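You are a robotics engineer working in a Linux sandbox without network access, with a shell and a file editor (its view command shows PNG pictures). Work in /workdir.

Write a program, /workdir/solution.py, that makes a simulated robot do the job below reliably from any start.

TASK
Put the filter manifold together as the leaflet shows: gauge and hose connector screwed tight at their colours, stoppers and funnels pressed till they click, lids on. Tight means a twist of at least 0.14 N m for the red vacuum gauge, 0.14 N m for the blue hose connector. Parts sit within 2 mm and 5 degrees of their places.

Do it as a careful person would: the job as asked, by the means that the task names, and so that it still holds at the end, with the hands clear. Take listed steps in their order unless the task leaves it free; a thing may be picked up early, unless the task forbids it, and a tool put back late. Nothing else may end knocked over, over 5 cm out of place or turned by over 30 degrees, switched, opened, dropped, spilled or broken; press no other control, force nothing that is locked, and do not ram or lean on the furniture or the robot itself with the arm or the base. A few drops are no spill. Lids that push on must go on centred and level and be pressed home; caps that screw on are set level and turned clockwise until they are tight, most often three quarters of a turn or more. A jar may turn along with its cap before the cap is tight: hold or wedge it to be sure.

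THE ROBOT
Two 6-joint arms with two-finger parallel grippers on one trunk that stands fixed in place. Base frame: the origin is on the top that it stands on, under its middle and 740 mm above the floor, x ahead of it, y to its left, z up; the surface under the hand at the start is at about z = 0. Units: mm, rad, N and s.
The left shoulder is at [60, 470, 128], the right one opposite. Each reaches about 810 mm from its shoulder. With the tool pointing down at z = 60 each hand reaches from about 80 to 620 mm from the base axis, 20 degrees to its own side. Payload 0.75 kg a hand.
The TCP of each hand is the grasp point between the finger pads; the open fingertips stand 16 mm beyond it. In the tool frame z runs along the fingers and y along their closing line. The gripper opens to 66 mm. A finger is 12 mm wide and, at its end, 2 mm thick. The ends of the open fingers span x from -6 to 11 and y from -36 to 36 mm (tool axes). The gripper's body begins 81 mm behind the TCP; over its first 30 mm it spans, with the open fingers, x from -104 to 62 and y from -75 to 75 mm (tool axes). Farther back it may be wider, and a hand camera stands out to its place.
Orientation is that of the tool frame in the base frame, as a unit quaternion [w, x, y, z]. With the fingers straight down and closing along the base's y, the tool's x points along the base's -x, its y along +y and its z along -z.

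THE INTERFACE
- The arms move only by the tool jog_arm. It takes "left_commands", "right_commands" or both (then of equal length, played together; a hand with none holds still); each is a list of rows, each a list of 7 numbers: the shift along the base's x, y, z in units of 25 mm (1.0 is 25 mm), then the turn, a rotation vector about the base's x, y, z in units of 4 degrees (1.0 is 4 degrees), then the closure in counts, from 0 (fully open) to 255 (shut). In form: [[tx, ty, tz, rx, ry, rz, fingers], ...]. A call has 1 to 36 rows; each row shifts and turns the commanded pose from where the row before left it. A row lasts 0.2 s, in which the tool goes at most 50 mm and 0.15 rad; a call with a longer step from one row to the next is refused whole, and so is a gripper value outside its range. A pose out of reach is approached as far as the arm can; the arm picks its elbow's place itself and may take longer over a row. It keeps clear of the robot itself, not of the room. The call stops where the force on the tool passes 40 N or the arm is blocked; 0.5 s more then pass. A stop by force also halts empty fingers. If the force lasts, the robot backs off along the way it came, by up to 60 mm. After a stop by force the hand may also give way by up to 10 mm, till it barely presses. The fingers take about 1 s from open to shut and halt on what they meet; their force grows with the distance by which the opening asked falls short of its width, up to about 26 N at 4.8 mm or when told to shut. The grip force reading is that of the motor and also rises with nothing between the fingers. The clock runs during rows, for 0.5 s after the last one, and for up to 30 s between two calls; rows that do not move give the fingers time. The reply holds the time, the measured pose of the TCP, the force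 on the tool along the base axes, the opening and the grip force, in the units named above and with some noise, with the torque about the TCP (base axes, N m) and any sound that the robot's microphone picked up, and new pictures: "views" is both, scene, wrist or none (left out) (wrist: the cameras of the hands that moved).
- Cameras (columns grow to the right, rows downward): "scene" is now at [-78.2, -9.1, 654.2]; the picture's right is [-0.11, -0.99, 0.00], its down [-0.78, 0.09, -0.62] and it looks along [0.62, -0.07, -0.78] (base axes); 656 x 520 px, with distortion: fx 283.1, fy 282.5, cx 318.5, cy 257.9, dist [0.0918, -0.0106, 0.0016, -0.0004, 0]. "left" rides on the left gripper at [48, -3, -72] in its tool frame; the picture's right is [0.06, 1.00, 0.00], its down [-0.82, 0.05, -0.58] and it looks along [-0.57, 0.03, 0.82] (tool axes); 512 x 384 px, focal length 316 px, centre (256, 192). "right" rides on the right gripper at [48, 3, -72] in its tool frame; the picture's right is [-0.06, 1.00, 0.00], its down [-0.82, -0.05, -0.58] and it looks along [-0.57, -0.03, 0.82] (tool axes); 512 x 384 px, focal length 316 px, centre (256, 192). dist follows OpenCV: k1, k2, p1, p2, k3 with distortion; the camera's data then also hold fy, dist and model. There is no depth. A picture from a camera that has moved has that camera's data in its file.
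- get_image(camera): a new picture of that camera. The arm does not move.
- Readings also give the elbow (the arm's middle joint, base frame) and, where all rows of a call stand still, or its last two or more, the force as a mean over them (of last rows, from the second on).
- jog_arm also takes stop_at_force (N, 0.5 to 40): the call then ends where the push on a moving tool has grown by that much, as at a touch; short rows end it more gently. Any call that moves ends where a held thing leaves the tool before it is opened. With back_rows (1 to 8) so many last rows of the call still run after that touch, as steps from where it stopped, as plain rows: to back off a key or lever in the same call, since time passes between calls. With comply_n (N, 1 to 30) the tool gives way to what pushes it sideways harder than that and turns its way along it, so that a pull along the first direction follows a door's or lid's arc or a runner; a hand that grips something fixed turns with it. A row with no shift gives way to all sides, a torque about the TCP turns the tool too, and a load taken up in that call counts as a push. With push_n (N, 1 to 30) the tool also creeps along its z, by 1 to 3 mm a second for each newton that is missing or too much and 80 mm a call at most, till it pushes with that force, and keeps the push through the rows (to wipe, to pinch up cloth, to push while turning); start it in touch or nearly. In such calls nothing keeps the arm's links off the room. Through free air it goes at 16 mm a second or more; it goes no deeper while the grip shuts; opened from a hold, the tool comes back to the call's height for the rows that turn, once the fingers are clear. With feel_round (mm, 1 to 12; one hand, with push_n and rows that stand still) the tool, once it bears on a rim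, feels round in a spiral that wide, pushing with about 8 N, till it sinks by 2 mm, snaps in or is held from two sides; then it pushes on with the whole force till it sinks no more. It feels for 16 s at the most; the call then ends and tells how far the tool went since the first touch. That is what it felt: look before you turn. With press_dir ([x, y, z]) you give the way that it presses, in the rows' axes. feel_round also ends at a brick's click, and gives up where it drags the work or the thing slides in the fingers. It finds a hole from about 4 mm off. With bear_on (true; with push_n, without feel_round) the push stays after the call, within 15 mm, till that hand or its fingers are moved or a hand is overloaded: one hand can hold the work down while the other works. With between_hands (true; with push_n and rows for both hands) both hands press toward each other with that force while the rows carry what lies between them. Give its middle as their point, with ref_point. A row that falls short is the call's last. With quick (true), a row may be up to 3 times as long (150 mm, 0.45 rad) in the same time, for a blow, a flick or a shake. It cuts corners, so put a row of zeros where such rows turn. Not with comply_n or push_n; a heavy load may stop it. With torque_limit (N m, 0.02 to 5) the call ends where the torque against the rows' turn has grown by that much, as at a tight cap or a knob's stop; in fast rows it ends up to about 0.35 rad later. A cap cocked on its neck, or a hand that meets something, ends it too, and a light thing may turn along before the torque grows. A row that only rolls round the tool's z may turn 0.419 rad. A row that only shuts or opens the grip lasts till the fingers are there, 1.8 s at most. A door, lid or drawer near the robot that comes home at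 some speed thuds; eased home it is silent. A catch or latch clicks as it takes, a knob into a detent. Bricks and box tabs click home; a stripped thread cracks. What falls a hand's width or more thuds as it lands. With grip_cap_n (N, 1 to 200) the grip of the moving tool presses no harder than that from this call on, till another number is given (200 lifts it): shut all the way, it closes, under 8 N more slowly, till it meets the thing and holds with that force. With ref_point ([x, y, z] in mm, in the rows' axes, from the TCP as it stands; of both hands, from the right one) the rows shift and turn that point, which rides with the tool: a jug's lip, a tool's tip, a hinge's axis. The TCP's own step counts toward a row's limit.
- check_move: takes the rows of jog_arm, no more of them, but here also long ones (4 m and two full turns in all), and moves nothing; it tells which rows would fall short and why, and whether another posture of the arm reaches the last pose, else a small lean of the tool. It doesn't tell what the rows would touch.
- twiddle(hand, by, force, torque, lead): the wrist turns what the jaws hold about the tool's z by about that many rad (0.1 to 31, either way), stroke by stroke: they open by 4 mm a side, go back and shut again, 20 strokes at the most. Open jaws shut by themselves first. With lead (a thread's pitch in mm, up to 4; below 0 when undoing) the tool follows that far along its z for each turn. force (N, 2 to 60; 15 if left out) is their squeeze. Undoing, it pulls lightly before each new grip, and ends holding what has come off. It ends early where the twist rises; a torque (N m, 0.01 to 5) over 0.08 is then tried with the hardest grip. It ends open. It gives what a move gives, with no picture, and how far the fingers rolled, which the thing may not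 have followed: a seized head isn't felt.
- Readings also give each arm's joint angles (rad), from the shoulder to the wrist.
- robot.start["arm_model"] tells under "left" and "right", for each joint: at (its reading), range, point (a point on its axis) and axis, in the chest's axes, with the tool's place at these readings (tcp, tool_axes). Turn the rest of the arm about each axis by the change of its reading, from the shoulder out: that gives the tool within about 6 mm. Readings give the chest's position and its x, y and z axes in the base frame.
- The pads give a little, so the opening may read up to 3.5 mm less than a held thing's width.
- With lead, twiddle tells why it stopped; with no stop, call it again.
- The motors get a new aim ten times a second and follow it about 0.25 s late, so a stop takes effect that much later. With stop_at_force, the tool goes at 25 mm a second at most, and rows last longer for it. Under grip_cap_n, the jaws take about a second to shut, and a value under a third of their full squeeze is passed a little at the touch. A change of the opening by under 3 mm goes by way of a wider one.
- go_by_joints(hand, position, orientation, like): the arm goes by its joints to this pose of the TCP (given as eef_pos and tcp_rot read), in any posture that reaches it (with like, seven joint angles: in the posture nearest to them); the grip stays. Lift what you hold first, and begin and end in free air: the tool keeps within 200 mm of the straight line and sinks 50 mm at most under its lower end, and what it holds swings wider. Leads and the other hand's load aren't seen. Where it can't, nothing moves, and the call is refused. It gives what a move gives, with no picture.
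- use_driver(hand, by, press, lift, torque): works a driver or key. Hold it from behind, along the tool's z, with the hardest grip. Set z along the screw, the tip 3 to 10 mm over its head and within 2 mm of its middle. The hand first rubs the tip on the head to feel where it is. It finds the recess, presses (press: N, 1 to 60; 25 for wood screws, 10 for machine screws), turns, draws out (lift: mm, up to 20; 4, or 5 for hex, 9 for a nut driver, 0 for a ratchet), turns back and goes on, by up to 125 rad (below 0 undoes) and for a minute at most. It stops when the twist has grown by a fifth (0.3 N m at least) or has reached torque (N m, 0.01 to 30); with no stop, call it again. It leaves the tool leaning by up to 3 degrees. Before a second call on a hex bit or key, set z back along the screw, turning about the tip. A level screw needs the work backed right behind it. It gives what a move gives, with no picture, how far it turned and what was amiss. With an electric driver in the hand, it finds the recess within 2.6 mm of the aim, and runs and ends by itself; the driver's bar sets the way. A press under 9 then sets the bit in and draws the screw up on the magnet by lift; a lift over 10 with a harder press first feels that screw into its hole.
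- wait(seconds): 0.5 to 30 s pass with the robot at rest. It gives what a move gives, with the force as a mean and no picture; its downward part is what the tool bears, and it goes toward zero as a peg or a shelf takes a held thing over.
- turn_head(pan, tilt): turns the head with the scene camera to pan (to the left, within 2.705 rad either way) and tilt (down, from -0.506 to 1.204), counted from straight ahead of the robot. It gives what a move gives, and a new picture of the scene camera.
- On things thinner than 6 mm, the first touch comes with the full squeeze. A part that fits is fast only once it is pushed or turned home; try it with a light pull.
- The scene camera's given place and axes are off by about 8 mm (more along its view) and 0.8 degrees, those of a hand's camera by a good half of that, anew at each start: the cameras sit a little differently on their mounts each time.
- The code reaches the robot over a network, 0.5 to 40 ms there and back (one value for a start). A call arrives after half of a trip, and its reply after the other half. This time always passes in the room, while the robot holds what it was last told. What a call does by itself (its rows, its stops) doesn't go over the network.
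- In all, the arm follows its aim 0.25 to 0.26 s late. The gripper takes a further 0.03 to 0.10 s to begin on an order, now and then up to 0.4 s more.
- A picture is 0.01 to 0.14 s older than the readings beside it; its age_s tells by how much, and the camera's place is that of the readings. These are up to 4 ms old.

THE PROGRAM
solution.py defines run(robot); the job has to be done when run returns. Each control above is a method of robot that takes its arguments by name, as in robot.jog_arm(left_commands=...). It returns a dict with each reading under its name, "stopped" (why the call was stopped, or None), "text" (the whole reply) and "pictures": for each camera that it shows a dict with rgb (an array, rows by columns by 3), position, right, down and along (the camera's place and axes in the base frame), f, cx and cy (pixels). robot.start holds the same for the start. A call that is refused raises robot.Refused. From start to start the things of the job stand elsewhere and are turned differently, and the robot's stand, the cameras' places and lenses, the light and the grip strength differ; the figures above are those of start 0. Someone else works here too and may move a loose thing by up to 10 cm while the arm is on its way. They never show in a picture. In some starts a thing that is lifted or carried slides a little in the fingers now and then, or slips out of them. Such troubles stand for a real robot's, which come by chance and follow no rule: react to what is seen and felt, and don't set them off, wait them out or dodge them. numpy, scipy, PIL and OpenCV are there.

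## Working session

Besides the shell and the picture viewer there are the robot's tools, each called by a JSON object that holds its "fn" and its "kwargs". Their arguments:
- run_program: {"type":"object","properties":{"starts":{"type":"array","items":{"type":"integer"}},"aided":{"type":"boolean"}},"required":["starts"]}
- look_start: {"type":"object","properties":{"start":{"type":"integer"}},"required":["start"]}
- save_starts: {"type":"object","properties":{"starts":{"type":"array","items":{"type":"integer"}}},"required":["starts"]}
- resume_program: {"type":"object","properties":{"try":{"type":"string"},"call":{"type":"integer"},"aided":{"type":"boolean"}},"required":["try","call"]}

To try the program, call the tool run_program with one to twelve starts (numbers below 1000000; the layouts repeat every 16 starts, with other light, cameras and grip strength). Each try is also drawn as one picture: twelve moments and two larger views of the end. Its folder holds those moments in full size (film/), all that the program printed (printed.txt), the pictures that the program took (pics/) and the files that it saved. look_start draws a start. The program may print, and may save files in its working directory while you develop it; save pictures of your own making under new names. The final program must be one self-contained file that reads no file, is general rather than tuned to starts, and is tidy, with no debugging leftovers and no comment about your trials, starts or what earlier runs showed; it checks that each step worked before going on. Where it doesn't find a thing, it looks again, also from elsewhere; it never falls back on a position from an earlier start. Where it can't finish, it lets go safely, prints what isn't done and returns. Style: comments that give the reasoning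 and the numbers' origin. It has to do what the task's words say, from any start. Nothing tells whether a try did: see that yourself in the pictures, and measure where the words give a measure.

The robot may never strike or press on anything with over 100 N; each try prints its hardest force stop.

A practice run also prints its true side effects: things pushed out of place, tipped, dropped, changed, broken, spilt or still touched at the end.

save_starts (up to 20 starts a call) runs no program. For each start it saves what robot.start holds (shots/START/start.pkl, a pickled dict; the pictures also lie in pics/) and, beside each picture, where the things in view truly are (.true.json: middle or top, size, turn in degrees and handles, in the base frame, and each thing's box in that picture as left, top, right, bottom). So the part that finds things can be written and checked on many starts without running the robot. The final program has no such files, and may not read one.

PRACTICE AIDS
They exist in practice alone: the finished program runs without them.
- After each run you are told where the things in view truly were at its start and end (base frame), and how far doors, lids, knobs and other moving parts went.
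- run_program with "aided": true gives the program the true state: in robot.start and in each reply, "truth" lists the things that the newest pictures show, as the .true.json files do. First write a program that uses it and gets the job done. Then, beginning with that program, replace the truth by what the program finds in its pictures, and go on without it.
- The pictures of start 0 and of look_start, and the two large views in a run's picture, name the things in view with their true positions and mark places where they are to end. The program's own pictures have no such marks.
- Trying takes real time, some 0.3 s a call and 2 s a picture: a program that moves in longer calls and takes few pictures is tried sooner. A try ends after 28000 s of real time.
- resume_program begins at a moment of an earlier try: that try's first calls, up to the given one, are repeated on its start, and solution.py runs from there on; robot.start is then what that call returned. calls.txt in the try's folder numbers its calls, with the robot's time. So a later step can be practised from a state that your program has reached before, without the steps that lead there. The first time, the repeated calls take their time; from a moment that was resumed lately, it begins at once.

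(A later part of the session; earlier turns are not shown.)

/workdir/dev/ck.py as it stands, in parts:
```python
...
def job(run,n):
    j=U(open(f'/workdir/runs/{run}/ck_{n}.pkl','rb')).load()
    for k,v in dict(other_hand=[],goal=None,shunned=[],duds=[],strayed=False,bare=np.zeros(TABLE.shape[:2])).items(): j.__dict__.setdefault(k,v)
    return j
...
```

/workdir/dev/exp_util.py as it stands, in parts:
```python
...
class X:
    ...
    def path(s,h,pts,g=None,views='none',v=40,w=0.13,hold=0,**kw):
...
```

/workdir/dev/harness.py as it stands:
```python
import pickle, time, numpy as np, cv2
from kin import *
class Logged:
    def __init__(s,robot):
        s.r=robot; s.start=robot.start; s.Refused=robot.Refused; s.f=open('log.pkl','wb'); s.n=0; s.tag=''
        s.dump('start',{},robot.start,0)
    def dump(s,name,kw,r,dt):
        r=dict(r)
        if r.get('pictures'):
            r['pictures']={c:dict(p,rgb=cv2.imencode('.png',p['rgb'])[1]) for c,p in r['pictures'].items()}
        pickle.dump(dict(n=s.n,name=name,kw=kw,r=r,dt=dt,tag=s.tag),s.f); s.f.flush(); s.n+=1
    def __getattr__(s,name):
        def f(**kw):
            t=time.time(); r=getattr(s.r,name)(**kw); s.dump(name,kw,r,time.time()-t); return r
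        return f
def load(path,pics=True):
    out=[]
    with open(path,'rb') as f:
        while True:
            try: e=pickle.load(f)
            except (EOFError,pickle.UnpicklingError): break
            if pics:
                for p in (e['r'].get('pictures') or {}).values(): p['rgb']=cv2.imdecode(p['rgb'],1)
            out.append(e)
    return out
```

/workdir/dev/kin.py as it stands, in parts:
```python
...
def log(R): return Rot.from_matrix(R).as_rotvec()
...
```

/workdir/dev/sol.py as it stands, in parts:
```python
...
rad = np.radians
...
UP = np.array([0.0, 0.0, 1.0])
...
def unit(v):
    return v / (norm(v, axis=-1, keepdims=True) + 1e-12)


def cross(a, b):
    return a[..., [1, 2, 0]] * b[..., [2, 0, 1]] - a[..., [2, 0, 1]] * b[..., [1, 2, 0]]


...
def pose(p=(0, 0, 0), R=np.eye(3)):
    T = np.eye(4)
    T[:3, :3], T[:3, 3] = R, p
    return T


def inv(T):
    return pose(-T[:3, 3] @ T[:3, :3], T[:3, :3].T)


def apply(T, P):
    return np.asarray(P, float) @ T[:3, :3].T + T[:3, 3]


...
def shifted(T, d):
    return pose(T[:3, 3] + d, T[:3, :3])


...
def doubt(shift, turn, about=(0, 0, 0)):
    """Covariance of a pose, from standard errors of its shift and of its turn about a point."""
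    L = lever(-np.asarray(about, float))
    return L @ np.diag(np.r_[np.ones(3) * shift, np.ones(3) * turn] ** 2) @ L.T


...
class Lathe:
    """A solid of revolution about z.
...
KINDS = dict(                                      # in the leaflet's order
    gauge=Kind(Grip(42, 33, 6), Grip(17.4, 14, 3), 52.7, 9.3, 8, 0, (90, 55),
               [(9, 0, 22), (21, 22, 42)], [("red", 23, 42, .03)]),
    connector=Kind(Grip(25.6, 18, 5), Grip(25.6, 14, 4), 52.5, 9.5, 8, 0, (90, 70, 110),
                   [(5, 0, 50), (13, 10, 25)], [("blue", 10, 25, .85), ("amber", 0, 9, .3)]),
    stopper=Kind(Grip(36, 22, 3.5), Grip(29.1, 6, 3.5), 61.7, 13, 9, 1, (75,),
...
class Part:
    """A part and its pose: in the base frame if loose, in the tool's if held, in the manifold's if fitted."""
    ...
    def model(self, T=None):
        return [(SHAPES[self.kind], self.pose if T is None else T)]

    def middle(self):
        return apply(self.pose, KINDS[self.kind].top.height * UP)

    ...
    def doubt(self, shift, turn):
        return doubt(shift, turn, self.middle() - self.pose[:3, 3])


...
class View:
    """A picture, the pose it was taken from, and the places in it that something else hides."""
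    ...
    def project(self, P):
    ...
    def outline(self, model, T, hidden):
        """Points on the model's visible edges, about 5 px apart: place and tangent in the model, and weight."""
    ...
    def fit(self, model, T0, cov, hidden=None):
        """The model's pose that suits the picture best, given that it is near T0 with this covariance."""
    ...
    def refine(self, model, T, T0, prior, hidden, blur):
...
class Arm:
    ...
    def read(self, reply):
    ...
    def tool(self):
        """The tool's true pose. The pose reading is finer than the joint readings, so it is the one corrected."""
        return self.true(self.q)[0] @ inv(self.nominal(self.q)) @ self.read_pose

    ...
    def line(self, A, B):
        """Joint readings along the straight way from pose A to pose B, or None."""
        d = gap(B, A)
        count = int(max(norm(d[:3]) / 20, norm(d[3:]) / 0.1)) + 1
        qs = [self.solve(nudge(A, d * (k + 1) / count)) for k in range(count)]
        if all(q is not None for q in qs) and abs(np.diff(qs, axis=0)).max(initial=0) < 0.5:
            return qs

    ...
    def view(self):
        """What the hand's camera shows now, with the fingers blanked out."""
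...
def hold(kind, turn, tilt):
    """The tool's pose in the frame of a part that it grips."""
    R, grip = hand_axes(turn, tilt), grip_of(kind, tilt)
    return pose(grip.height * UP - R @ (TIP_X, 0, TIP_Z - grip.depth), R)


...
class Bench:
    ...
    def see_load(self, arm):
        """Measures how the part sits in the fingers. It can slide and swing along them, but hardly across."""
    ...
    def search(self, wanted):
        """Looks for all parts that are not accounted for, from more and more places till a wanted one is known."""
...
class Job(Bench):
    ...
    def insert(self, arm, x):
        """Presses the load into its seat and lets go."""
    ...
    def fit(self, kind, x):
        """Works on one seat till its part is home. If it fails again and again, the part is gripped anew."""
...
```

```bash
cd /workdir && cat dev/show.py dev/ck.py; awk '$1>=291 && $1<=372' runs/022_start114/notes.txt | grep -v "TRY" | cut -c1-150 | awk '/lower/{l=$0; c++; next} {if(l){print l " (x" c ")"; l=""; c=0} print}' | grep -v "manifold" | head -50; python - <<'E'
import sys; sys.path.insert(0,'dev')
from harness import load
L=load('runs/022_start114/log.pkl',pics=False)
for e in L[143:312]:
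    t=e['r'].get('truth')
    if t and e['r'].get('pictures'):
        s=[(x['name'][:12],x['centre'],x['tilt'],x['yaw']) for x in t if 'connector' in x['name'] or 'manif' in x['name']]
        if any('hose' in a[0] for a in s): print(e['n'],s)
E
```

```text
import sys, cv2, numpy as np
sys.path.insert(0,'/workdir/dev')
from harness import load
# show.py out cols scale crop(x0,y0,x1,y1|-) run:n[,n..][:cam] ...   wrist pictures are turned by 180 deg
out,cols,sc,crop=sys.argv[1],int(sys.argv[2]),float(sys.argv[3]),sys.argv[4]
ims=[]
for a in sys.argv[5:]:
    a=a.split(':'); L=load(f'/workdir/runs/{a[0]}/log.pkl',pics=False); ns=[]
    for t in a[1].split(','):
        if '-' in t: i,j=t.split('-'); ns+=range(int(i),int(j)+1)
        else: ns.append(int(t))
    for e in L:
        if e['n'] in ns:
            for c,p in (e['r'].get('pictures') or {}).items():
                if len(a)>2 and c!=a[2]: continue
                im=cv2.imdecode(p['rgb'],1)[...,::-1]
                if c!='scene': im=im[::-1,::-1]
                if crop!='-': x0,y0,x1,y1=map(int,crop.split(',')); im=im[y0:y1,x0:x1]
                im=cv2.resize(np.ascontiguousarray(im),None,fx=sc,fy=sc,interpolation=cv2.INTER_CUBIC if sc>1 else cv2.INTER_AREA)
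                if ims and im.shape!=ims[0].shape: im=cv2.resize(im,ims[0].shape[1::-1],interpolation=cv2.INTER_AREA)
                cv2.putText(im,f"{a[0][4:]}:{e['n']}{c[0]} {e['tag'][:28]}",(3,13),0,0.42,(0,255,255),1); ims.append(im)
while len(ims)%cols: ims.append(np.zeros_like(ims[0]))
cv2.imwrite(out,np.vstack([np.hstack(ims[i:i+cols]) for i in range(0,len(ims),cols)]))
import sys,pickle; sys.path.insert(0,'/workdir/dev')
from sol import *
from harness import load
np.set_printoptions(precision=1,suppress=True,linewidth=200)
class U(pickle.Unpickler):
    def persistent_load(s,p): return None if p in('robot','pic') else SHAPES[p[6:]]
def job(run,n):
    j=U(open(f'/workdir/runs/{run}/ck_{n}.pkl','rb')).load()
    for k,v in dict(other_hand=[],goal=None,shunned=[],duds=[],strayed=False,bare=np.zeros(TABLE.shape[:2])).items(): j.__dict__.setdefault(k,v)
    return j
def with_head(j,run,n):
    L=load(f'/workdir/runs/{run}/log.pkl',pics=False)
    H=[e for e in L if e['name']=='turn_head' and e['kw']['pan']==0]; e=min(H,key=lambda e:abs(e['n']-n))
    pic=dict(e['r']['pictures']['scene']); pic['rgb']=cv2.imdecode(pic['rgb'],1)
    class R:
        def turn_head(s,**k): return dict(pictures=dict(scene=pic))
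    j.robot=R(); j.busy=None; j.head_view(*GLANCES[0]); return j
def views(run):
    out=[]
    with open(f'/workdir/runs/{run}/views.pkl','rb') as f:
        while True:
            try: out.append(U(f).load())
            except EOFError: return out
291   travel right  height 128 spare 41
292   travel right  height 128 spare 47
293   travel right  height 128 spare 15
294   load ['0.69', '0.68'] mid [11.9 -0.3 12.6] slid [-0.4 -0.   2.1] axis [-50.3   0.2 -27.5] w 24.3
295   load ['0.66', '0.65'] mid [11.9 -0.3 12.7] slid [-0.  -0.   0.1] axis [-50.3   0.2 -27.5] w 24.3
301     lower [-0.4 -0.1 10.8  0.1  0.8 -0.6] [ 5.7  5.8 12.1] [] (x7)
302     ease [-1.1  0.4 10.9  0.2  0.8 -0.6] [-0.8 -4.   1.9] []
302 TROUBLE connector 138.3 Trouble('the connector misses its seat')
306   travel right  height 131 spare 20
308   travel right  height 131 spare 13
309   load ['0.64', '0.64'] mid [12.   0.1 12.5] slid [ 0.1  0.4 -0.2] axis [-50.4  -0.3 -27.3] w 24.3
320     lower [ 0.   0.7  0.6 -0.1  0.3  0. ] [ 1.3  2.9 14.2] [] (x11)
321     ease [ 0.2  0.8  0.8 -0.1  0.3  0. ] [-1.1 -3.8  4.9] []
324   travel right  height 125 spare 20
326   travel left  height 125 spare 13
328   travel left  height 0 spare 13
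329 examine ['connector'] [ 54. 123.  20.] score 0.64 ('connector', array([ 57., 120.,  -2.]), 0)
329 plan direct 0.0 ('left', array([ 57., 120.,  -2.]), 0)
329 pick connector left tilt 0
329   travel left  height 0 spare 1
330   part connector q 0.61 n 93 colour 0.94 [ 0.5  2.1  1.8  0.1  0.1 -0.3] at [ 57.4 122.2   0.3]
331   part connector q 0.57 n 110 colour 0.96 [ 0.   0.1  0.5  0.2  0.  -0.2] at [ 57.4 122.3   0.8]
334   closed in [-0.7 -1.7  0.6 -0.6  0.  -0.6] [-0.1  2.3  1.4]
336   gripped 24.8
337   load ['0.49', '0.51'] mid [3.1 0.  8.8] slid [-1.5  0.  -1.6] axis [  0.1   1.8 -57.3] w 24.8
337   travel left folded height 310 spare -12
338   load ['0.56', '0.56'] mid [2.9 0.1 9. ] slid [-0.3  0.1  0.2] axis [  0.3   1.5 -57.3] w 24.3
339   load ['0.54', '0.55'] mid [2.9 0.2 9. ] slid [ 0.1  0.1 -0. ] axis [  0.2   1.3 -57.3] w 24.3
353     lower [ 0.4 -0.5  3.6 -0.  -0.2  0.3] [ 0.3  0.7 12.9] [] (x15)
354     ease [ 0.5 -0.5  3.7 -0.  -0.3  0.3] [ 1.  -0.  10.1] []
357   released [] 0
357   travel left folded height 310 spare -9
358 inspect connector 138.3 ['0.64', '0.67'] colour 0.96 [array([ 0.5, -0.5,  4.7]), array([ 0.8, -1.7,  5. ])] ['1.2', '2.4']
358 check 0 0
358 screw connector right tilt 7 cost 2.4
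358   travel left  height 125 spare 36
359   travel right folded height 310 spare -1
365   closed in [ 1.2  0.4 -0.8 -0.1 -0.3 -0.2] [0.3 0.7 3.8]
367   stroke 0 [ 0.3  0.7  1.7  0.1 -0.1 -0.2] [-1.2 -4.9  0.4]
370     turned to 0.78 twist -0.03 [ 1.1  0.4  1.6  0.2 -0.4 -0.2] [-1.7 -7.6 -0.2] 24.4 None []
```

```bash
cd /workdir && python dev/show.py tmp/a.png 2 1.5 - 022_start114:145,151,153,190
```

```text
(no output)
```

View /workdir/tmp/a.png

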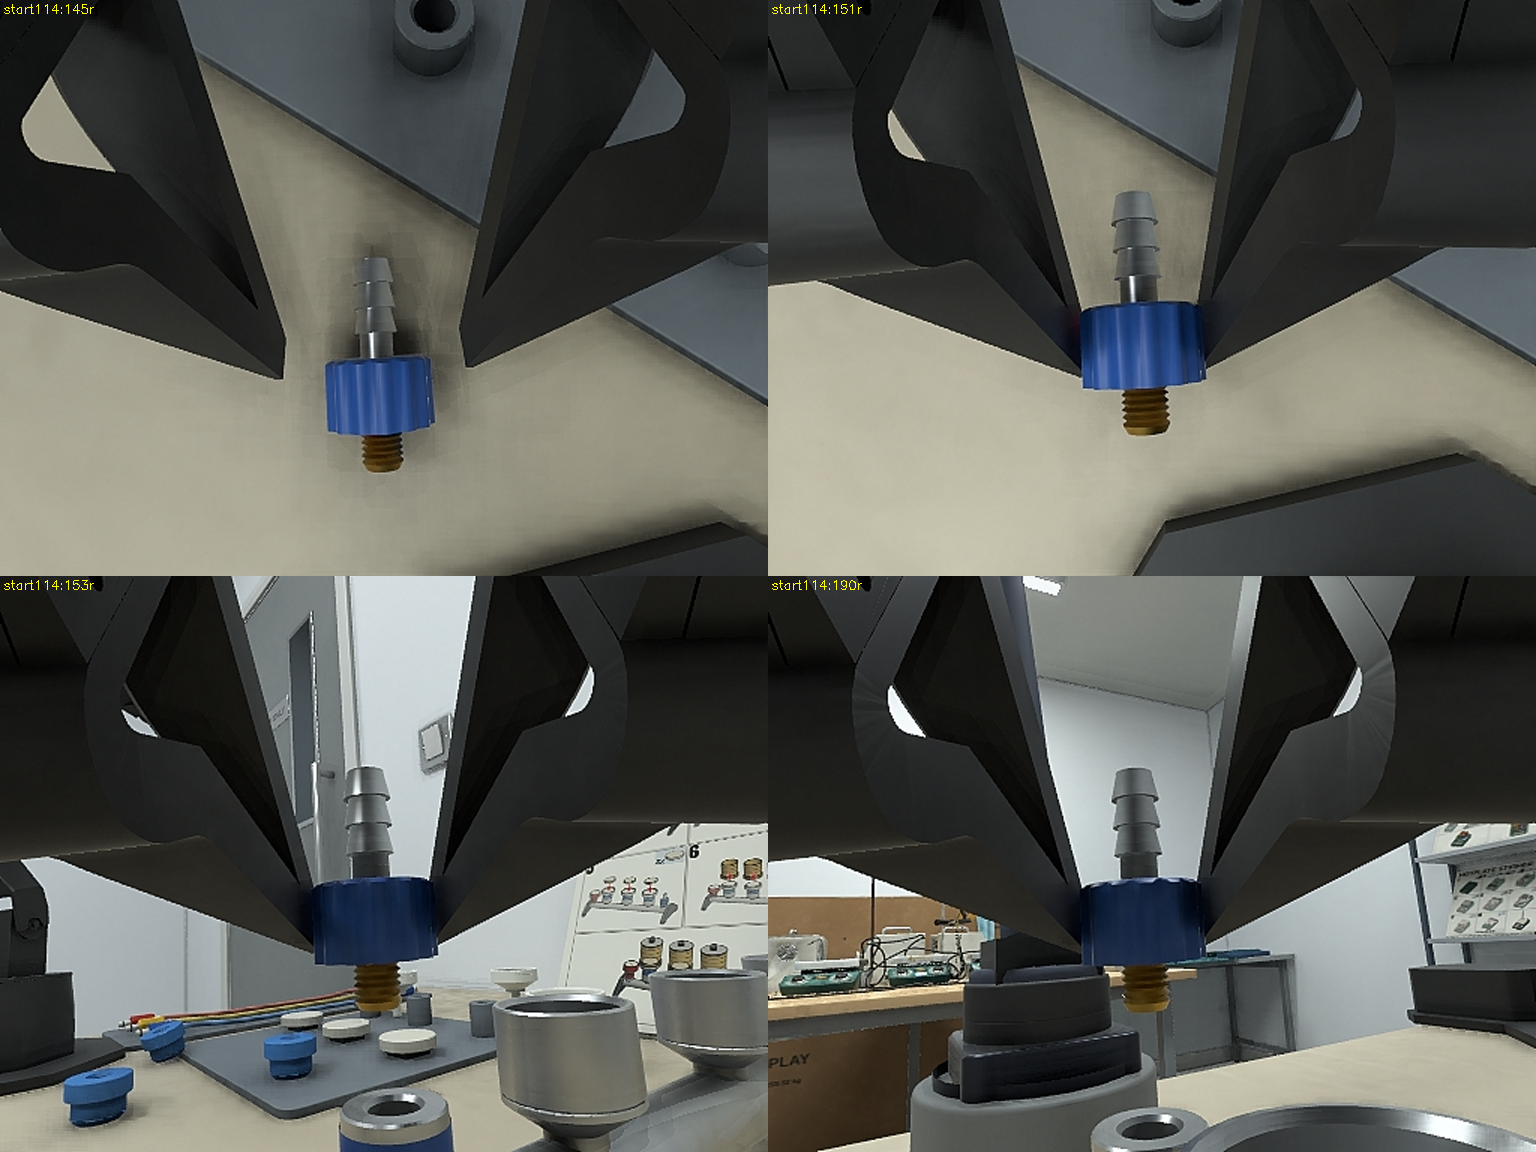

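```bash
cd /workdir && cat > dev/t_bias.py <<'E'
import sys,glob,re; sys.path.insert(0,'/workdir/dev')
import numpy as np, sol
np.set_printoptions(precision=1,suppress=True,linewidth=200)
rows={}
ray=sol.unit(np.array([4.6-48,0,10+72.])); side=np.array([ray[2],0,-ray[0]])
for run in sys.argv[1:]:
  for d in sorted(glob.glob('/workdir/runs/%s_*'%run)):
    cur=None
    for l in open(d+'/notes.txt'):
        w=l.split()
        if len(w)<2: continue
        if w[1]=='pick': cur=[w[2],int(w[5]),None,0]
        elif w[1]=='load' and cur:
            cur[2]=np.array(re.search(r'mid \[([^\]]*)\]',l)[1].split(),float)
        elif (w[1]=='released' or w[1]=='TROUBLE' and 'misses' in l) and cur and cur[2] is not None:
            g=sol.KINDS[cur[0]].top; o=cur[2]-(4.6,0,15.4-g.depth)
            rows.setdefault((cur[0],cur[1]),[]).append([o@ray,o@side,w[1]!='released']); cur=None
for k in sorted(rows):
    A=np.array(rows[k]); print(k,len(A),'along sight %.1f+-%.1f across %.1f+-%.1f'%(np.median(A[:,0]),A[:,0].std(),np.median(A[:,1]),A[:,1].std()),'missed %d'%A[:,2].sum() if A[:,2].any() else '')
E
python dev/t_bias.py 018 019 020 021 022
```

```text
('base', -40) 1 along sight -0.1+-0.0 across 1.0+-0.0 
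('base', -30) 2 along sight -0.6+-0.4 across -1.0+-0.1 
('base', -10) 2 along sight 0.6+-0.3 across -0.2+-0.5 
('base', 0) 26 along sight -0.1+-1.2 across -0.4+-1.3 
('base', 10) 19 along sight -0.1+-1.0 across -0.5+-1.0 
('base', 20) 26 along sight -0.1+-0.8 across -0.1+-1.8 
('base', 30) 22 along sight 0.1+-0.9 across 0.7+-1.2 
('base', 40) 11 along sight 0.4+-1.4 across 1.1+-1.5 
('base', 50) 1 along sight 0.1+-0.0 across 0.9+-0.0 
('connector', -50) 5 along sight -0.6+-0.2 across -0.3+-0.2 
('connector', -40) 2 along sight 0.2+-0.3 across -0.3+-0.6 
('connector', 0) 17 along sight 0.2+-0.9 across -0.0+-0.9 
('connector', 10) 4 along sight 0.0+-0.6 across -0.7+-0.4 
('connector', 20) 3 along sight 0.0+-0.5 across 0.1+-1.2 
('connector', 50) 3 along sight 0.9+-0.9 across -0.1+-0.5 
('connector', 60) 3 along sight -3.2+-0.7 across 0.0+-0.5 missed 2
('frit', -30) 1 along sight -0.0+-0.0 across 0.4+-0.0 
('frit', 0) 20 along sight -0.2+-0.7 across -0.1+-1.0 
('frit', 10) 18 along sight -0.0+-1.2 across -0.3+-1.1 
('frit', 20) 21 along sight -0.2+-0.7 across 0.5+-1.0 
('frit', 30) 32 along sight -0.3+-0.9 across -0.1+-0.8 
('frit', 40) 16 along sight -0.4+-1.4 across -0.1+-0.8 
('funnel', -20) 2 along sight 0.9+-1.8 across 0.3+-0.2 missed 1
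('funnel', -10) 3 along sight -0.3+-1.3 across -0.1+-1.1 
('funnel', 0) 64 along sight -0.1+-2.0 across -0.2+-1.5 
('funnel', 10) 23 along sight -0.4+-0.6 across -0.4+-1.0 missed 1
('funnel', 20) 16 along sight -0.3+-1.2 across -0.3+-1.8 
('gauge', -60) 1 along sight 1.4+-0.0 across 0.3+-0.0 
('gauge', -40) 1 along sight 5.3+-0.0 across 0.7+-0.0 
('gauge', -30) 3 along sight 0.5+-0.3 across 0.3+-0.5 
('gauge', 0) 11 along sight -0.2+-0.7 across -0.4+-0.5 
('gauge', 10) 4 along sight -0.8+-0.5 across -0.3+-1.1 
('gauge', 20) 13 along sight -0.1+-0.5 across -0.1+-0.8 
('gauge', 30) 4 along sight 0.4+-0.4 across -0.1+-0.3 
('lid', -30) 1 along sight 1.4+-0.0 across 1.0+-0.0 
('lid', 0) 64 along sight 0.1+-1.0 across -0.3+-1.0 
('lid', 10) 23 along sight -0.0+-0.6 across -0.7+-1.1 
('lid', 20) 18 along sight -0.2+-1.0 across 0.6+-1.2 
('lid', 30) 3 along sight -1.3+-0.7 across 0.2+-0.4 
('stopper', -40) 3 along sight -0.3+-1.3 across -1.1+-1.1 
('stopper', -30) 4 along sight -0.2+-1.0 across -0.7+-1.2 
('stopper', -20) 8 along sight -0.1+-0.8 across 0.2+-0.9 
('stopper', 0) 15 along sight -0.2+-1.1 across -0.3+-0.9 
('stopper', 10) 26 along sight -0.0+-0.9 across -0.3+-1.5 
('stopper', 20) 33 along sight -0.1+-0.7 across 0.4+-1.6 
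('stopper', 30) 18 along sight -0.6+-0.8 across 0.2+-0.9 
('stopper', 50) 1 along sight 1.4+-0.0 across -0.1+-0.0 
```

```bash
cd /workdir && cat > tmp/ov.py <<'E'
import sys; sys.path.insert(0,'/workdir/dev')
from ck import *
run='022_start114'; L=load(f'runs/{run}/log.pkl',pics=False); j=job(run,151); arm=j.arms[1]
ims=[]
for n in (151,190):
    r=dict(L[n]['r']); p=dict(r['pictures']['right']); p['rgb']=cv2.imdecode(p['rgb'],1); r['pictures']={'right':p}; arm.read(r)
    v=arm.view(); tool=arm.tool()
    for _ in range(3): j.see_load(arm)
    print(j.load.middle(), j.load.pose[:3,2]*57.3)
    T=tool@j.load.pose; S=9; x0,y0=215,85; 
    im=cv2.resize(p['rgb'][y0:y0+180,x0:x0+100][...,::-1],None,fx=S*.6,fy=S*.6,interpolation=cv2.INTER_CUBIC)
    P,_,w=v.outline(j.load.model(pose()),T,v.hidden); uv=v.project(apply(T,P))
    for u in uv: cv2.circle(im,tuple((((u-(x0,y0))+.5)*S*.6-.5).round().astype(int)),2,(0,0,255),-1)
    ims.append(im[::-1,::-1])
cv2.imwrite('tmp/a.png',np.hstack(ims))
E
python tmp/ov.py
```

```text
[ 6.1 -0.   7.7] [-51.2   0.1 -25.7]
[ 6.8 -0.1  7.1] [-51.7   0.2 -24.7]
```

View /workdir/tmp/a.png

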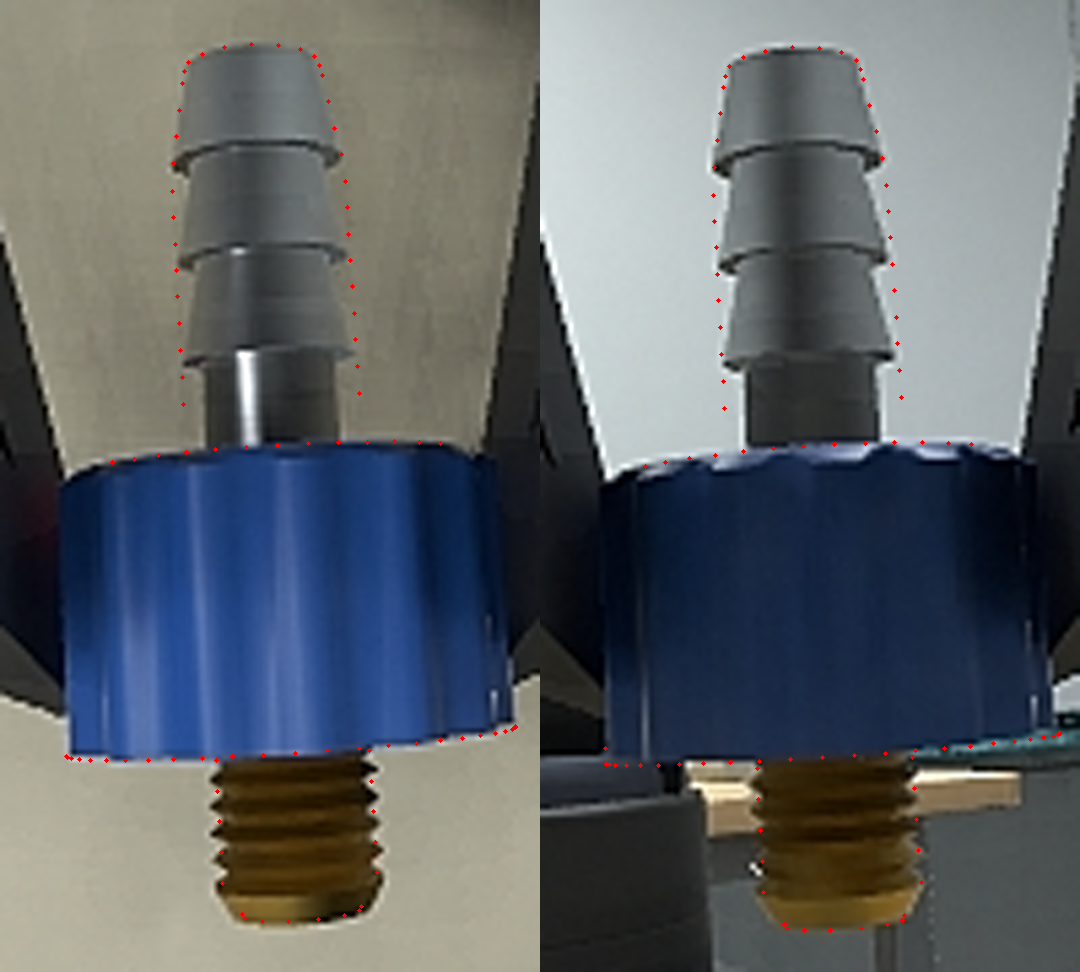

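```bash
cd /workdir && python - <<'E'
import sys,glob,collections; sys.path.insert(0,'dev')
from harness import load
C=collections.Counter()
for d in glob.glob('runs/02[12]_*'):
    L=load(d+'/log.pkl',pics=False); seen=set()
    for e in L:
        for x in e['r'].get('truth') or []:
            if 'connector' in x['name'] or 'gauge' in x['name']:
                seen.add((x['name'],tuple(x['size']),x['tilt'],x['centre'][2],tuple(x['foot_top_z'])))
    C.update(seen)
for k,v in sorted(C.items()):
    if v>1 or k[2]>40: print(k,v)
E
grep -l "pick connector \w* tilt \(50\|60\|-50\|-40\|20\|30\)" runs/0[12]*/notes.txt | tr '\n' ' '; cat dev/fit_parts2.py | head -40
```

```text
('red vacuum gauge', (42.0, 42.0, 42.0), 0, 73.0, (52.0, 94.0)) 3
runs/010_start8/notes.txt runs/017_start66/notes.txt runs/017_start71/notes.txt runs/017_start74/notes.txt runs/020_start81/notes.txt runs/020_start83/notes.txt runs/020_start86/notes.txt runs/020_start87/notes.txt runs/021_start102/notes.txt runs/021_start103/notes.txt runs/021_start106/notes.txt runs/021_start97/notes.txt runs/021_start98/notes.txt runs/022_start113/notes.txt runs/022_start114/notes.txt runs/022_start115/notes.txt runs/022_start117/notes.txt runs/022_start118/notes.txt runs/022_start119/notes.txt runs/022_start122/notes.txt from fit_parts import *
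S['base']=(dict(sr=4.9,sl=23,kr=10.2,kz=26.5,cz=38.5,R=26,H=50.5,ri=23.3,rd=47,r2=22.5,R2=25.5),lambda p:[Lathe([(0,0,0,0),(p['sr']-1,0,0,0),(p['sr'],1,.5,1),(p['sr'],p['sl'],0,0),(p['kr'],p['sl'],1,1),(p['kr'],p['kz'],0,1),(p['R2'],p['cz'],1,1),(p['R2'],46,0,0),(p['R'],46.5,0,1),(p['R'],p['H'],1,0),(p['ri'],p['H'],1,0),(p['r2'],p['rd'],1,0),(0,p['rd'],0,0)])],('R','H'),
   lambda:V_('004_start0',[4,5,6,7],[196,26,0])+V_('004_start11',[22,23],[395,51,0])+V_('004_start0',[14,15,16],np.array([519,387,16])-25*np.array([.866,.03,.5]),[.866,.03,.5]))
S['gauge']=(dict(tr=4.5,tl=10,hr=8.5,z1=22,R=20,H=42,c=1.2,dr=18),lambda p:[Lathe([(0,0,0,0),(p['tr']-1,0,0,0),(p['tr'],1,.5,1),(p['tr'],p['tl'],0,0),(p['hr'],p['tl'],.5,.5),(p['hr'],p['z1'],0,0),(p['R']-p['c'],p['z1'],0,0),(p['R'],p['z1']+p['c'],1,1),(p['R'],p['H']-p['c'],1,0),(p['R']-p['c'],p['H'],0,0),(p['dr'],p['H'],1,0),(0,p['H'],0,0)])],('H',),
   lambda:V_('004_start7',[4,5,6,7,8],np.array([217,-238,21])-21*np.array([-1,-.02,0]),[-1,-.02,0])+V_('005_start12',[4,5,6],[128,-268,0]))
def rect(v,H,k=9,W=34):
    R,c=v.pose(); d=unit(np.r_[c[:2],0]); t=np.cross([0,0,1],d); r=np.arange(-W*k,W*k)/k; z=(H+6)-np.arange((H+12)*k)/k
    P=r[None,:,None]*t+z[:,None,None]*np.array([0,0,1]); uv=v.cam.proj(P,R,c).astype(np.float32); im=cv2.remap(v.cam.rgb[...,::-1].copy(),uv[...,0],uv[...,1],cv2.INTER_CUBIC)
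    ov=im.copy()
    for a in range(-30,31,5): cv2.line(ov,((a+W)*k,0),((a+W)*k,2000),(0,0,255) if a%10==0 else (255,255,0))
    for a in range(0,H+6,5): cv2.line(ov,(0,(H+6-a)*k),(2000,(H+6-a)*k),(0,0,255) if a%10==0 else (255,255,0)); cv2.putText(im,str(a),(0,(H+6-a)*k),0,.4,(0,0,0))
    print(v.name,'elev',np.degrees(np.arctan2(c[2]-H/2,np.hypot(*c[:2]))).round(),'dist',np.linalg.norm(c).round())
    return cv2.addWeighted(im,.75,ov,.25,0)
if __name__=='__main__':
  ims=[]
  for name,idx in(('base',(6,7)),('gauge',(3,))):
    par,make,fix,vs=S[name]; V=vs()
    for v in V: multistart(v,make(par),R=45,k=6)
    for k in range(2):
        bundle([v for v in V if v.q>.4],make,par,[k for k in par if k not in fix],Rs=(4,3,2,2),psig=1)
        for v in V: multistart(v,make(par),R=45,k=4,seed=k,x0=np.zeros(6))
    print(name,[round(v.q,2) for v in V]); ims+=[rect(V[i],52) for i in idx]
  sheet(ims,3)
```

```bash
cd /workdir && cat > dev/t_conn.py <<'E'
import sys,glob,re,os; sys.path.insert(0,'/workdir/dev')
from ck import *
import sol
if not os.path.exists('/workdir/tmp/conn.pkl'):
  data=[]
  for d in sorted(glob.glob('/workdir/runs/02[012]_*')):
    run=os.path.basename(d); T=open(d+'/notes.txt').read().splitlines(); cur=None; L=None
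    cks=sorted(int(f.split('ck_')[1][:-4]) for f in glob.glob(d+'/ck_*'))
    for l in T:
        w=l.split()
        if len(w)>2 and w[1]=='pick': cur=(w[3],int(w[5])) if w[2]=='connector' else None
        elif len(w)>2 and w[1]=='load' and cur:
            n=int(w[0]); L=L or load(d+'/log.pkl',pics=False)
            j=job(run,min(c for c in cks if c>=n)); arm=j.arms[cur[0]=='right']
            r=dict(L[n]['r']); p=dict(r['pictures'][cur[0]]); p['rgb']=cv2.imdecode(p['rgb'],1); r['pictures']={cur[0]:p}; arm.read(r)
            v=arm.view(); data.append((run,cur[1],p,v.pose,v.hidden,arm.tool())); cur=None
  pickle.dump(data,open('/workdir/tmp/conn.pkl','wb'))
data=pickle.load(open('/workdir/tmp/conn.pkl','rb')); V=[]
for run,tilt,p,T,hid,tool in data:
    if abs(tilt)>65 or (tilt==0 and sum(v[0]==0 for v in V)>=6): continue
    v=View(p,T); v.hidden=hid; V.append((tilt,v,tool))
V.sort(key=lambda v:v[0])
ray=unit(np.array([4.6-48,0,82.]))
def make(p):
    return Lathe((0,0,0,0),(p['tr']-1,0,.7,0),(p['tr'],1,0,1),(p['tr'],p['z0'],0,0),(p['R'],p['z0'],1,1),(p['R'],p['z1'],1,0),(4,p['z1'],0,0),(p['br'],p['bz'],0,.6),(p['br'],43,0,.6),(p['er'],p['H'],1.5,0),(0,p['H'],0,0))
def ev(p,show=False):
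    m=[(make(p),pose())]; out=[]
    for tilt,v,tool in V:
        ld=Part('connector',inv(hold('connector',0,rad(tilt)))); tn=np.kron(np.eye(2),tool[:3,:3]); T=tool@ld.pose
        cov=tn@ld.doubt(3*np.array([1.5,.6,1.5]),3*np.array([.03,.06,.03]))@tn.T
        key=id(v)
        if key not in START: START[key]=v.fit(m,T,cov).pose
        f=v.refine(m,START[key],T,np.linalg.inv(cov),v.hidden,1)
        f=v.refine(m,f.pose,T,np.linalg.inv(cov),v.hidden,1)
        out.append((tilt,f.quality,(Part('connector',inv(tool)@f.pose).middle()-ld.middle())@ray))
    A=np.array(out)
    if show:
        for t in np.unique(A[:,0]): print('  ',t,(A[A[:,0]==t,1]*100).round(),A[A[:,0]==t,2])
    return A[:,1].mean()-0.02*np.mean(np.minimum(A[:,2]**2,9))
START={}
p=dict(tr=4.4,z0=9.5,R=12.8,z1=25,br=5.2,bz=28.5,er=4.1,H=49.7); best=ev(p,True); print(best)
for step in (.4,.2,.2):
    for k in p:
        for s in (1,-1):
            while True:
                q=dict(p); q[k]=round(p[k]+s*step*(3 if k=='bz' else 1),2); e=ev(q)
                if e>best+.001: p,best=q,e
                else: break
    print(p,best)
ev(p,True)
E
time python dev/t_conn.py
```

```text
Traceback (most recent call last):
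  File "/workdir/dev/t_conn.py", line 19, in <module>
    for run,tilt,p,T,hid,tool in data:
        ^^^^^^^^^^^^^^^^^^^^^
ValueError: too many values to unpack (expected 6)

real	0m0.425s
user	0m0.544s
sys	0m0.060s
```

```bash
cd /workdir && rm tmp/conn.pkl; time python dev/t_conn.py
```

```text
   -50.0 [59. 53. 55. 58. 62.] [-1.2 -0.3 -1.  -1.2 -0.6]
   -40.0 [64. 57. 59.] [-1.1  0.4  0.1]
   0.0 [54. 53. 52. 54. 43. 52.] [ 0.2  0.6  0.4  0.6  2.5 -0.9]
   10.0 [57. 52. 52. 46.] [ 0.6  1.5 -0.4  1.1]
   20.0 [43. 40. 53.] [0.7 1.5 1.2]
   50.0 [54. 41. 39.] [ 2.4 -0.5 -1.3]
   60.0 [66. 63. 72.] [-3.5 -1.8 -3.3]
0.500461049660924
{'tr': 4.8, 'z0': 9.9, 'R': 12.8, 'z1': 24.6, 'br': 5.2, 'bz': 28.5, 'er': 4.1, 'H': 49.7} 0.5262257749201992
{'tr': 4.8, 'z0': 9.9, 'R': 12.8, 'z1': 24.6, 'br': 5.2, 'bz': 29.1, 'er': 4.1, 'H': 49.7} 0.5283505231919808
{'tr': 4.6, 'z0': 9.9, 'R': 12.8, 'z1': 24.6, 'br': 5.2, 'bz': 29.1, 'er': 4.1, 'H': 49.7} 0.5298413647343666
   -50.0 [60. 55. 55. 56. 61.] [-1.1 -0.4 -0.9 -1.1 -0.7]
   -40.0 [63. 56. 62.] [-1.   0.3  0.1]
   0.0 [55. 56. 50. 58. 48. 54.] [-0.2  0.5 -0.3  0.1  1.2 -1.1]
   10.0 [58. 61. 56. 54.] [ 0.3 -0.4 -0.8  0.1]
   20.0 [53. 56. 63.] [-0.3 -0.2 -0.3]
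   50.0 [50. 35. 45.] [ 1.9 -0.6 -1.3]
   60.0 [54. 62. 66.] [-4.1 -1.7 -3.3]
real	0m30.786s
user	0m29.387s
sys	0m1.309s
```

```bash
cd /workdir && cat > tmp/ov.py <<'E'
exec(open('/workdir/dev/t_conn.py').read().split('START={}')[0])
p=dict(tr=4.4,z0=9.5,R=12.8,z1=25,br=5.2,bz=28.5,er=4.1,H=49.7); m=[(make(p),pose())]; ims=[]
for tilt,v,tool in V:
    if tilt<50: continue
    ld=Part('connector',inv(hold('connector',0,rad(tilt)))); tn=np.kron(np.eye(2),tool[:3,:3]); T=tool@ld.pose
    f=v.fit(m,T,tn@ld.doubt(3*np.array([1.5,.6,1.5]),3*np.array([.03,.06,.03]))@tn.T)
    P=Part('connector',inv(tool)@f.pose); o=(P.middle()-ld.middle())@ray
    T=shifted(f.pose,-o*tool[:3,:3]@ray); c=apply(inv(T),v.pose[:3,3]); t=unit(cross(UP,c)); k=13
    print(tilt,o,'tilt',np.degrees(P.tilt()).round(1),'eye',np.hypot(*c[:2]).round(),c[2].round())
    r=np.arange(-16*k,16*k)/k; z=54-np.arange(58*k)/k
    uv=v.project(apply(T,r[None,:,None]*t+z[:,None,None]*UP)).astype(np.float32)
    im=cv2.remap(v.image[...,::-1].copy(),uv,None,cv2.INTER_CUBIC).clip(0,255).astype(np.uint8); ov=im.copy()
    for a in (-13,-5,0,5,13): cv2.line(ov,((a+16)*k,0),((a+16)*k,2000),(0,0,255))
    for a in range(0,55,5): cv2.line(ov,(0,(54-a)*k),(2000,(54-a)*k),(0,0,255) if a%10==0 else (255,255,0)); cv2.putText(im,str(a),(0,(54-a)*k),0,.4,(0,255,255))
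    ims.append(cv2.addWeighted(im,.7,ov,.3,0))
cv2.imwrite('tmp/a.png',np.hstack([ims[1],ims[3],ims[4],ims[5]]))
E
python tmp/ov.py
```

```text
50 2.347774394491316 tilt 48.9 eye 89.0 42.0
50 -0.46253231230962655 tilt 49.8 eye 89.0 41.0
50 -0.7394928126788359 tilt 50.6 eye 89.0 38.0
60 -3.4310331812047363 tilt 62.6 eye 97.0 18.0
60 -1.7662334891081546 tilt 63.8 eye 93.0 18.0
60 -3.2961217652463035 tilt 63.6 eye 103.0 14.0
```

View /workdir/tmp/a.png

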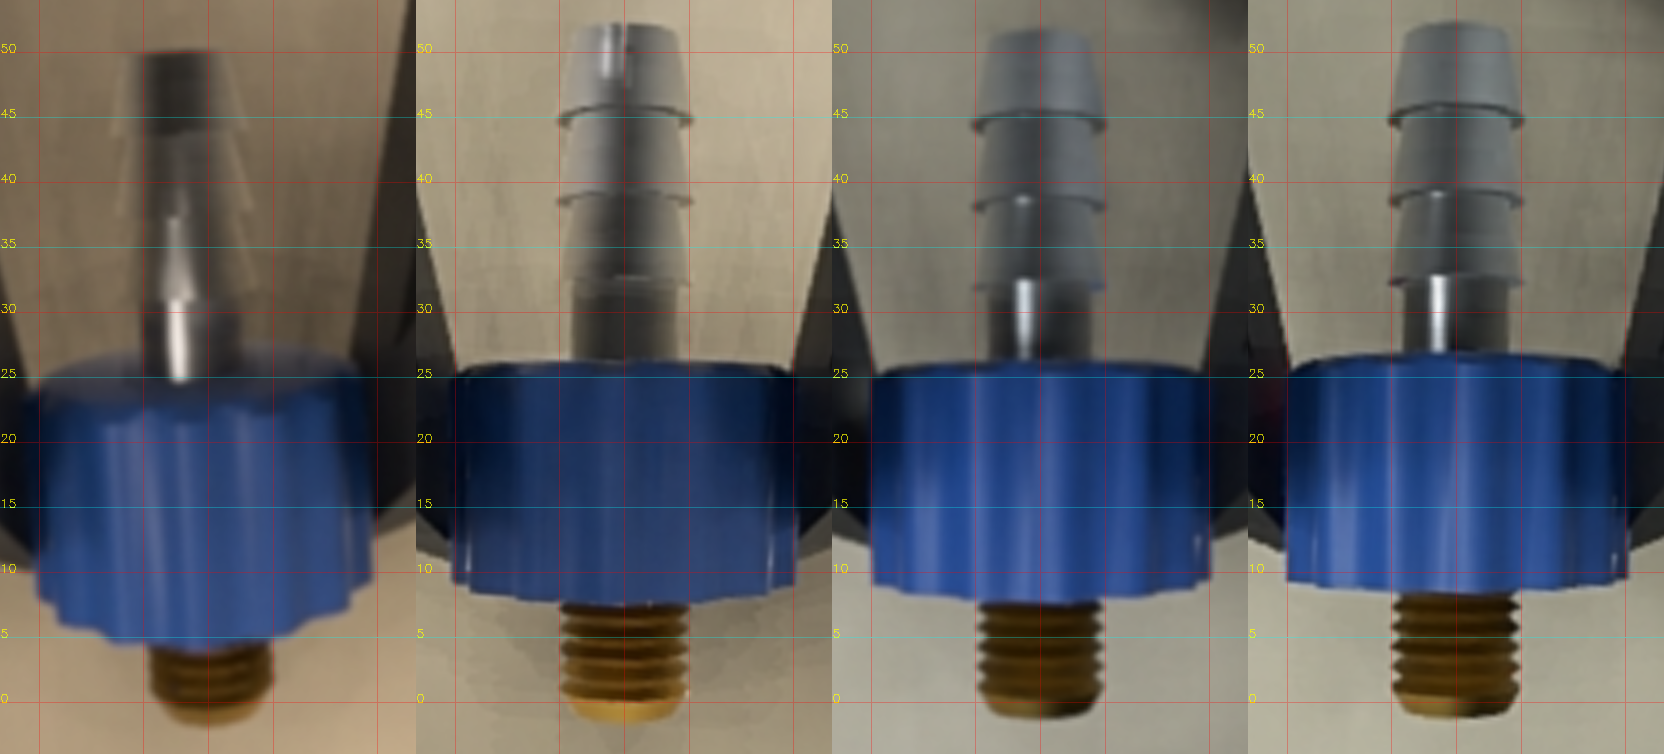

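```bash
cd /workdir && python - <<'E'
s=open('dev/t_conn.py').read()
a=s.index("def make(p):"); b=s.index("def ev(")
s=s[:a]+'''def make(p):
    d=(p['H']-p['bz'])/3; barbs=[r for k in range(3) for r in ((p['er'],p['bz']+k*d,0,0),(p['br'],p['bz']+k*d,p['wb'],.6))]
    return Lathe((0,0,0,0),(p['tr']-1,0,.7,0),(p['tr'],1,0,1),(p['tr'],p['z0'],0,0),(p['R'],p['z0'],1,1),(p['R'],p['z1'],1,0),(p['er'],p['z1'],0,.6),*barbs,(p['er'],p['H'],1.5,0),(0,p['H'],0,0))
'''+s[b:]
s=s.replace("p=dict(tr=4.4,z0=9.5,R=12.8,z1=25,br=5.2,bz=28.5,er=4.1,H=49.7)","p=dict(tr=4.6,z0=10,R=12.8,z1=25.8,br=5.1,bz=32,er=4.0,H=51,wb=.0)").replace("(3 if k=='bz' else 1)","(k!='wb')")
s=s.replace("for step in (.4,.2,.2):","for step in (.4,.2,.2,.1):")
s+='''
print('with barb rings'); p['wb']=.3; print(ev(p,True))
'''
open('dev/t_conn.py','w').write(s)
E
time python dev/t_conn.py
```

```text
   -50.0 [63. 59. 51. 58. 59.] [-0.8  0.2 -0.4 -0.7 -0.4]
   -40.0 [64. 55. 60.] [-0.8  0.9  0.5]
   0.0 [55. 57. 53. 56. 40. 54.] [ 0.4  0.6  0.9  0.6  2.2 -0.8]
   10.0 [57. 59. 56. 51.] [1.  0.6 0.3 1. ]
   20.0 [50. 46. 54.] [1. 2. 2.]
   50.0 [57. 50. 53.] [3.8 1.9 0.7]
   60.0 [74. 77. 78.] [-1.3  0.1 -1. ]
0.5444447316391964
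{'tr': 4.6, 'z0': 10.8, 'R': 12.8, 'z1': 25.8, 'br': 5.1, 'bz': 32.4, 'er': 4.0, 'H': 51, 'wb': 0.0} 0.5713411881265456
{'tr': 4.8, 'z0': 10.8, 'R': 12.6, 'z1': 25.8, 'br': 5.1, 'bz': 32.6, 'er': 4.0, 'H': 51, 'wb': 0.0} 0.588511413134707
{'tr': 4.8, 'z0': 10.8, 'R': 12.6, 'z1': 25.8, 'br': 5.1, 'bz': 32.6, 'er': 4.0, 'H': 51, 'wb': 0.0} 0.588511413134707
{'tr': 4.8, 'z0': 10.8, 'R': 12.6, 'z1': 25.8, 'br': 5.2, 'bz': 32.6, 'er': 4.0, 'H': 51, 'wb': 0.0} 0.5901391706748963
   -50.0 [63. 59. 56. 56. 60.] [-1.4 -0.2 -0.5 -0.8 -0.3]
   -40.0 [64. 57. 67.] [-1.   0.3  0.2]
   0.0 [55. 60. 59. 58. 50. 51.] [ 0.   0.4  0.1  0.2  1.6 -1.1]
   10.0 [61. 68. 62. 58.] [ 0.3 -0.2 -0.2  0.2]
   20.0 [62. 66. 71.] [0.3 0.4 0.4]
   50.0 [59. 52. 56.] [2.6 1.1 0.1]
   60.0 [68. 62. 70.] [-1.1  0.2 -0.9]
with barb rings
   -50.0 [61. 58. 56. 56. 59.] [-1.2 -0.2 -0.5 -0.8 -0.3]
   -40.0 [64. 58. 64.] [-1.1  0.3  0.3]
   0.0 [59. 59. 59. 58. 51. 51.] [ 0.2  0.4  0.2  0.2  1.6 -0.8]
   10.0 [59. 67. 61. 58.] [ 0.4 -0.  -0.1  0.2]
   20.0 [58. 61. 68.] [0.5 0.5 0.6]
   50.0 [58. 50. 53.] [2.5 1.1 0. ]
   60.0 [67. 62. 69.] [-1.   0.3 -0.8]
0.5815149253076681
real	0m33.938s
user	0m33.911s
sys	0m0.137s
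```

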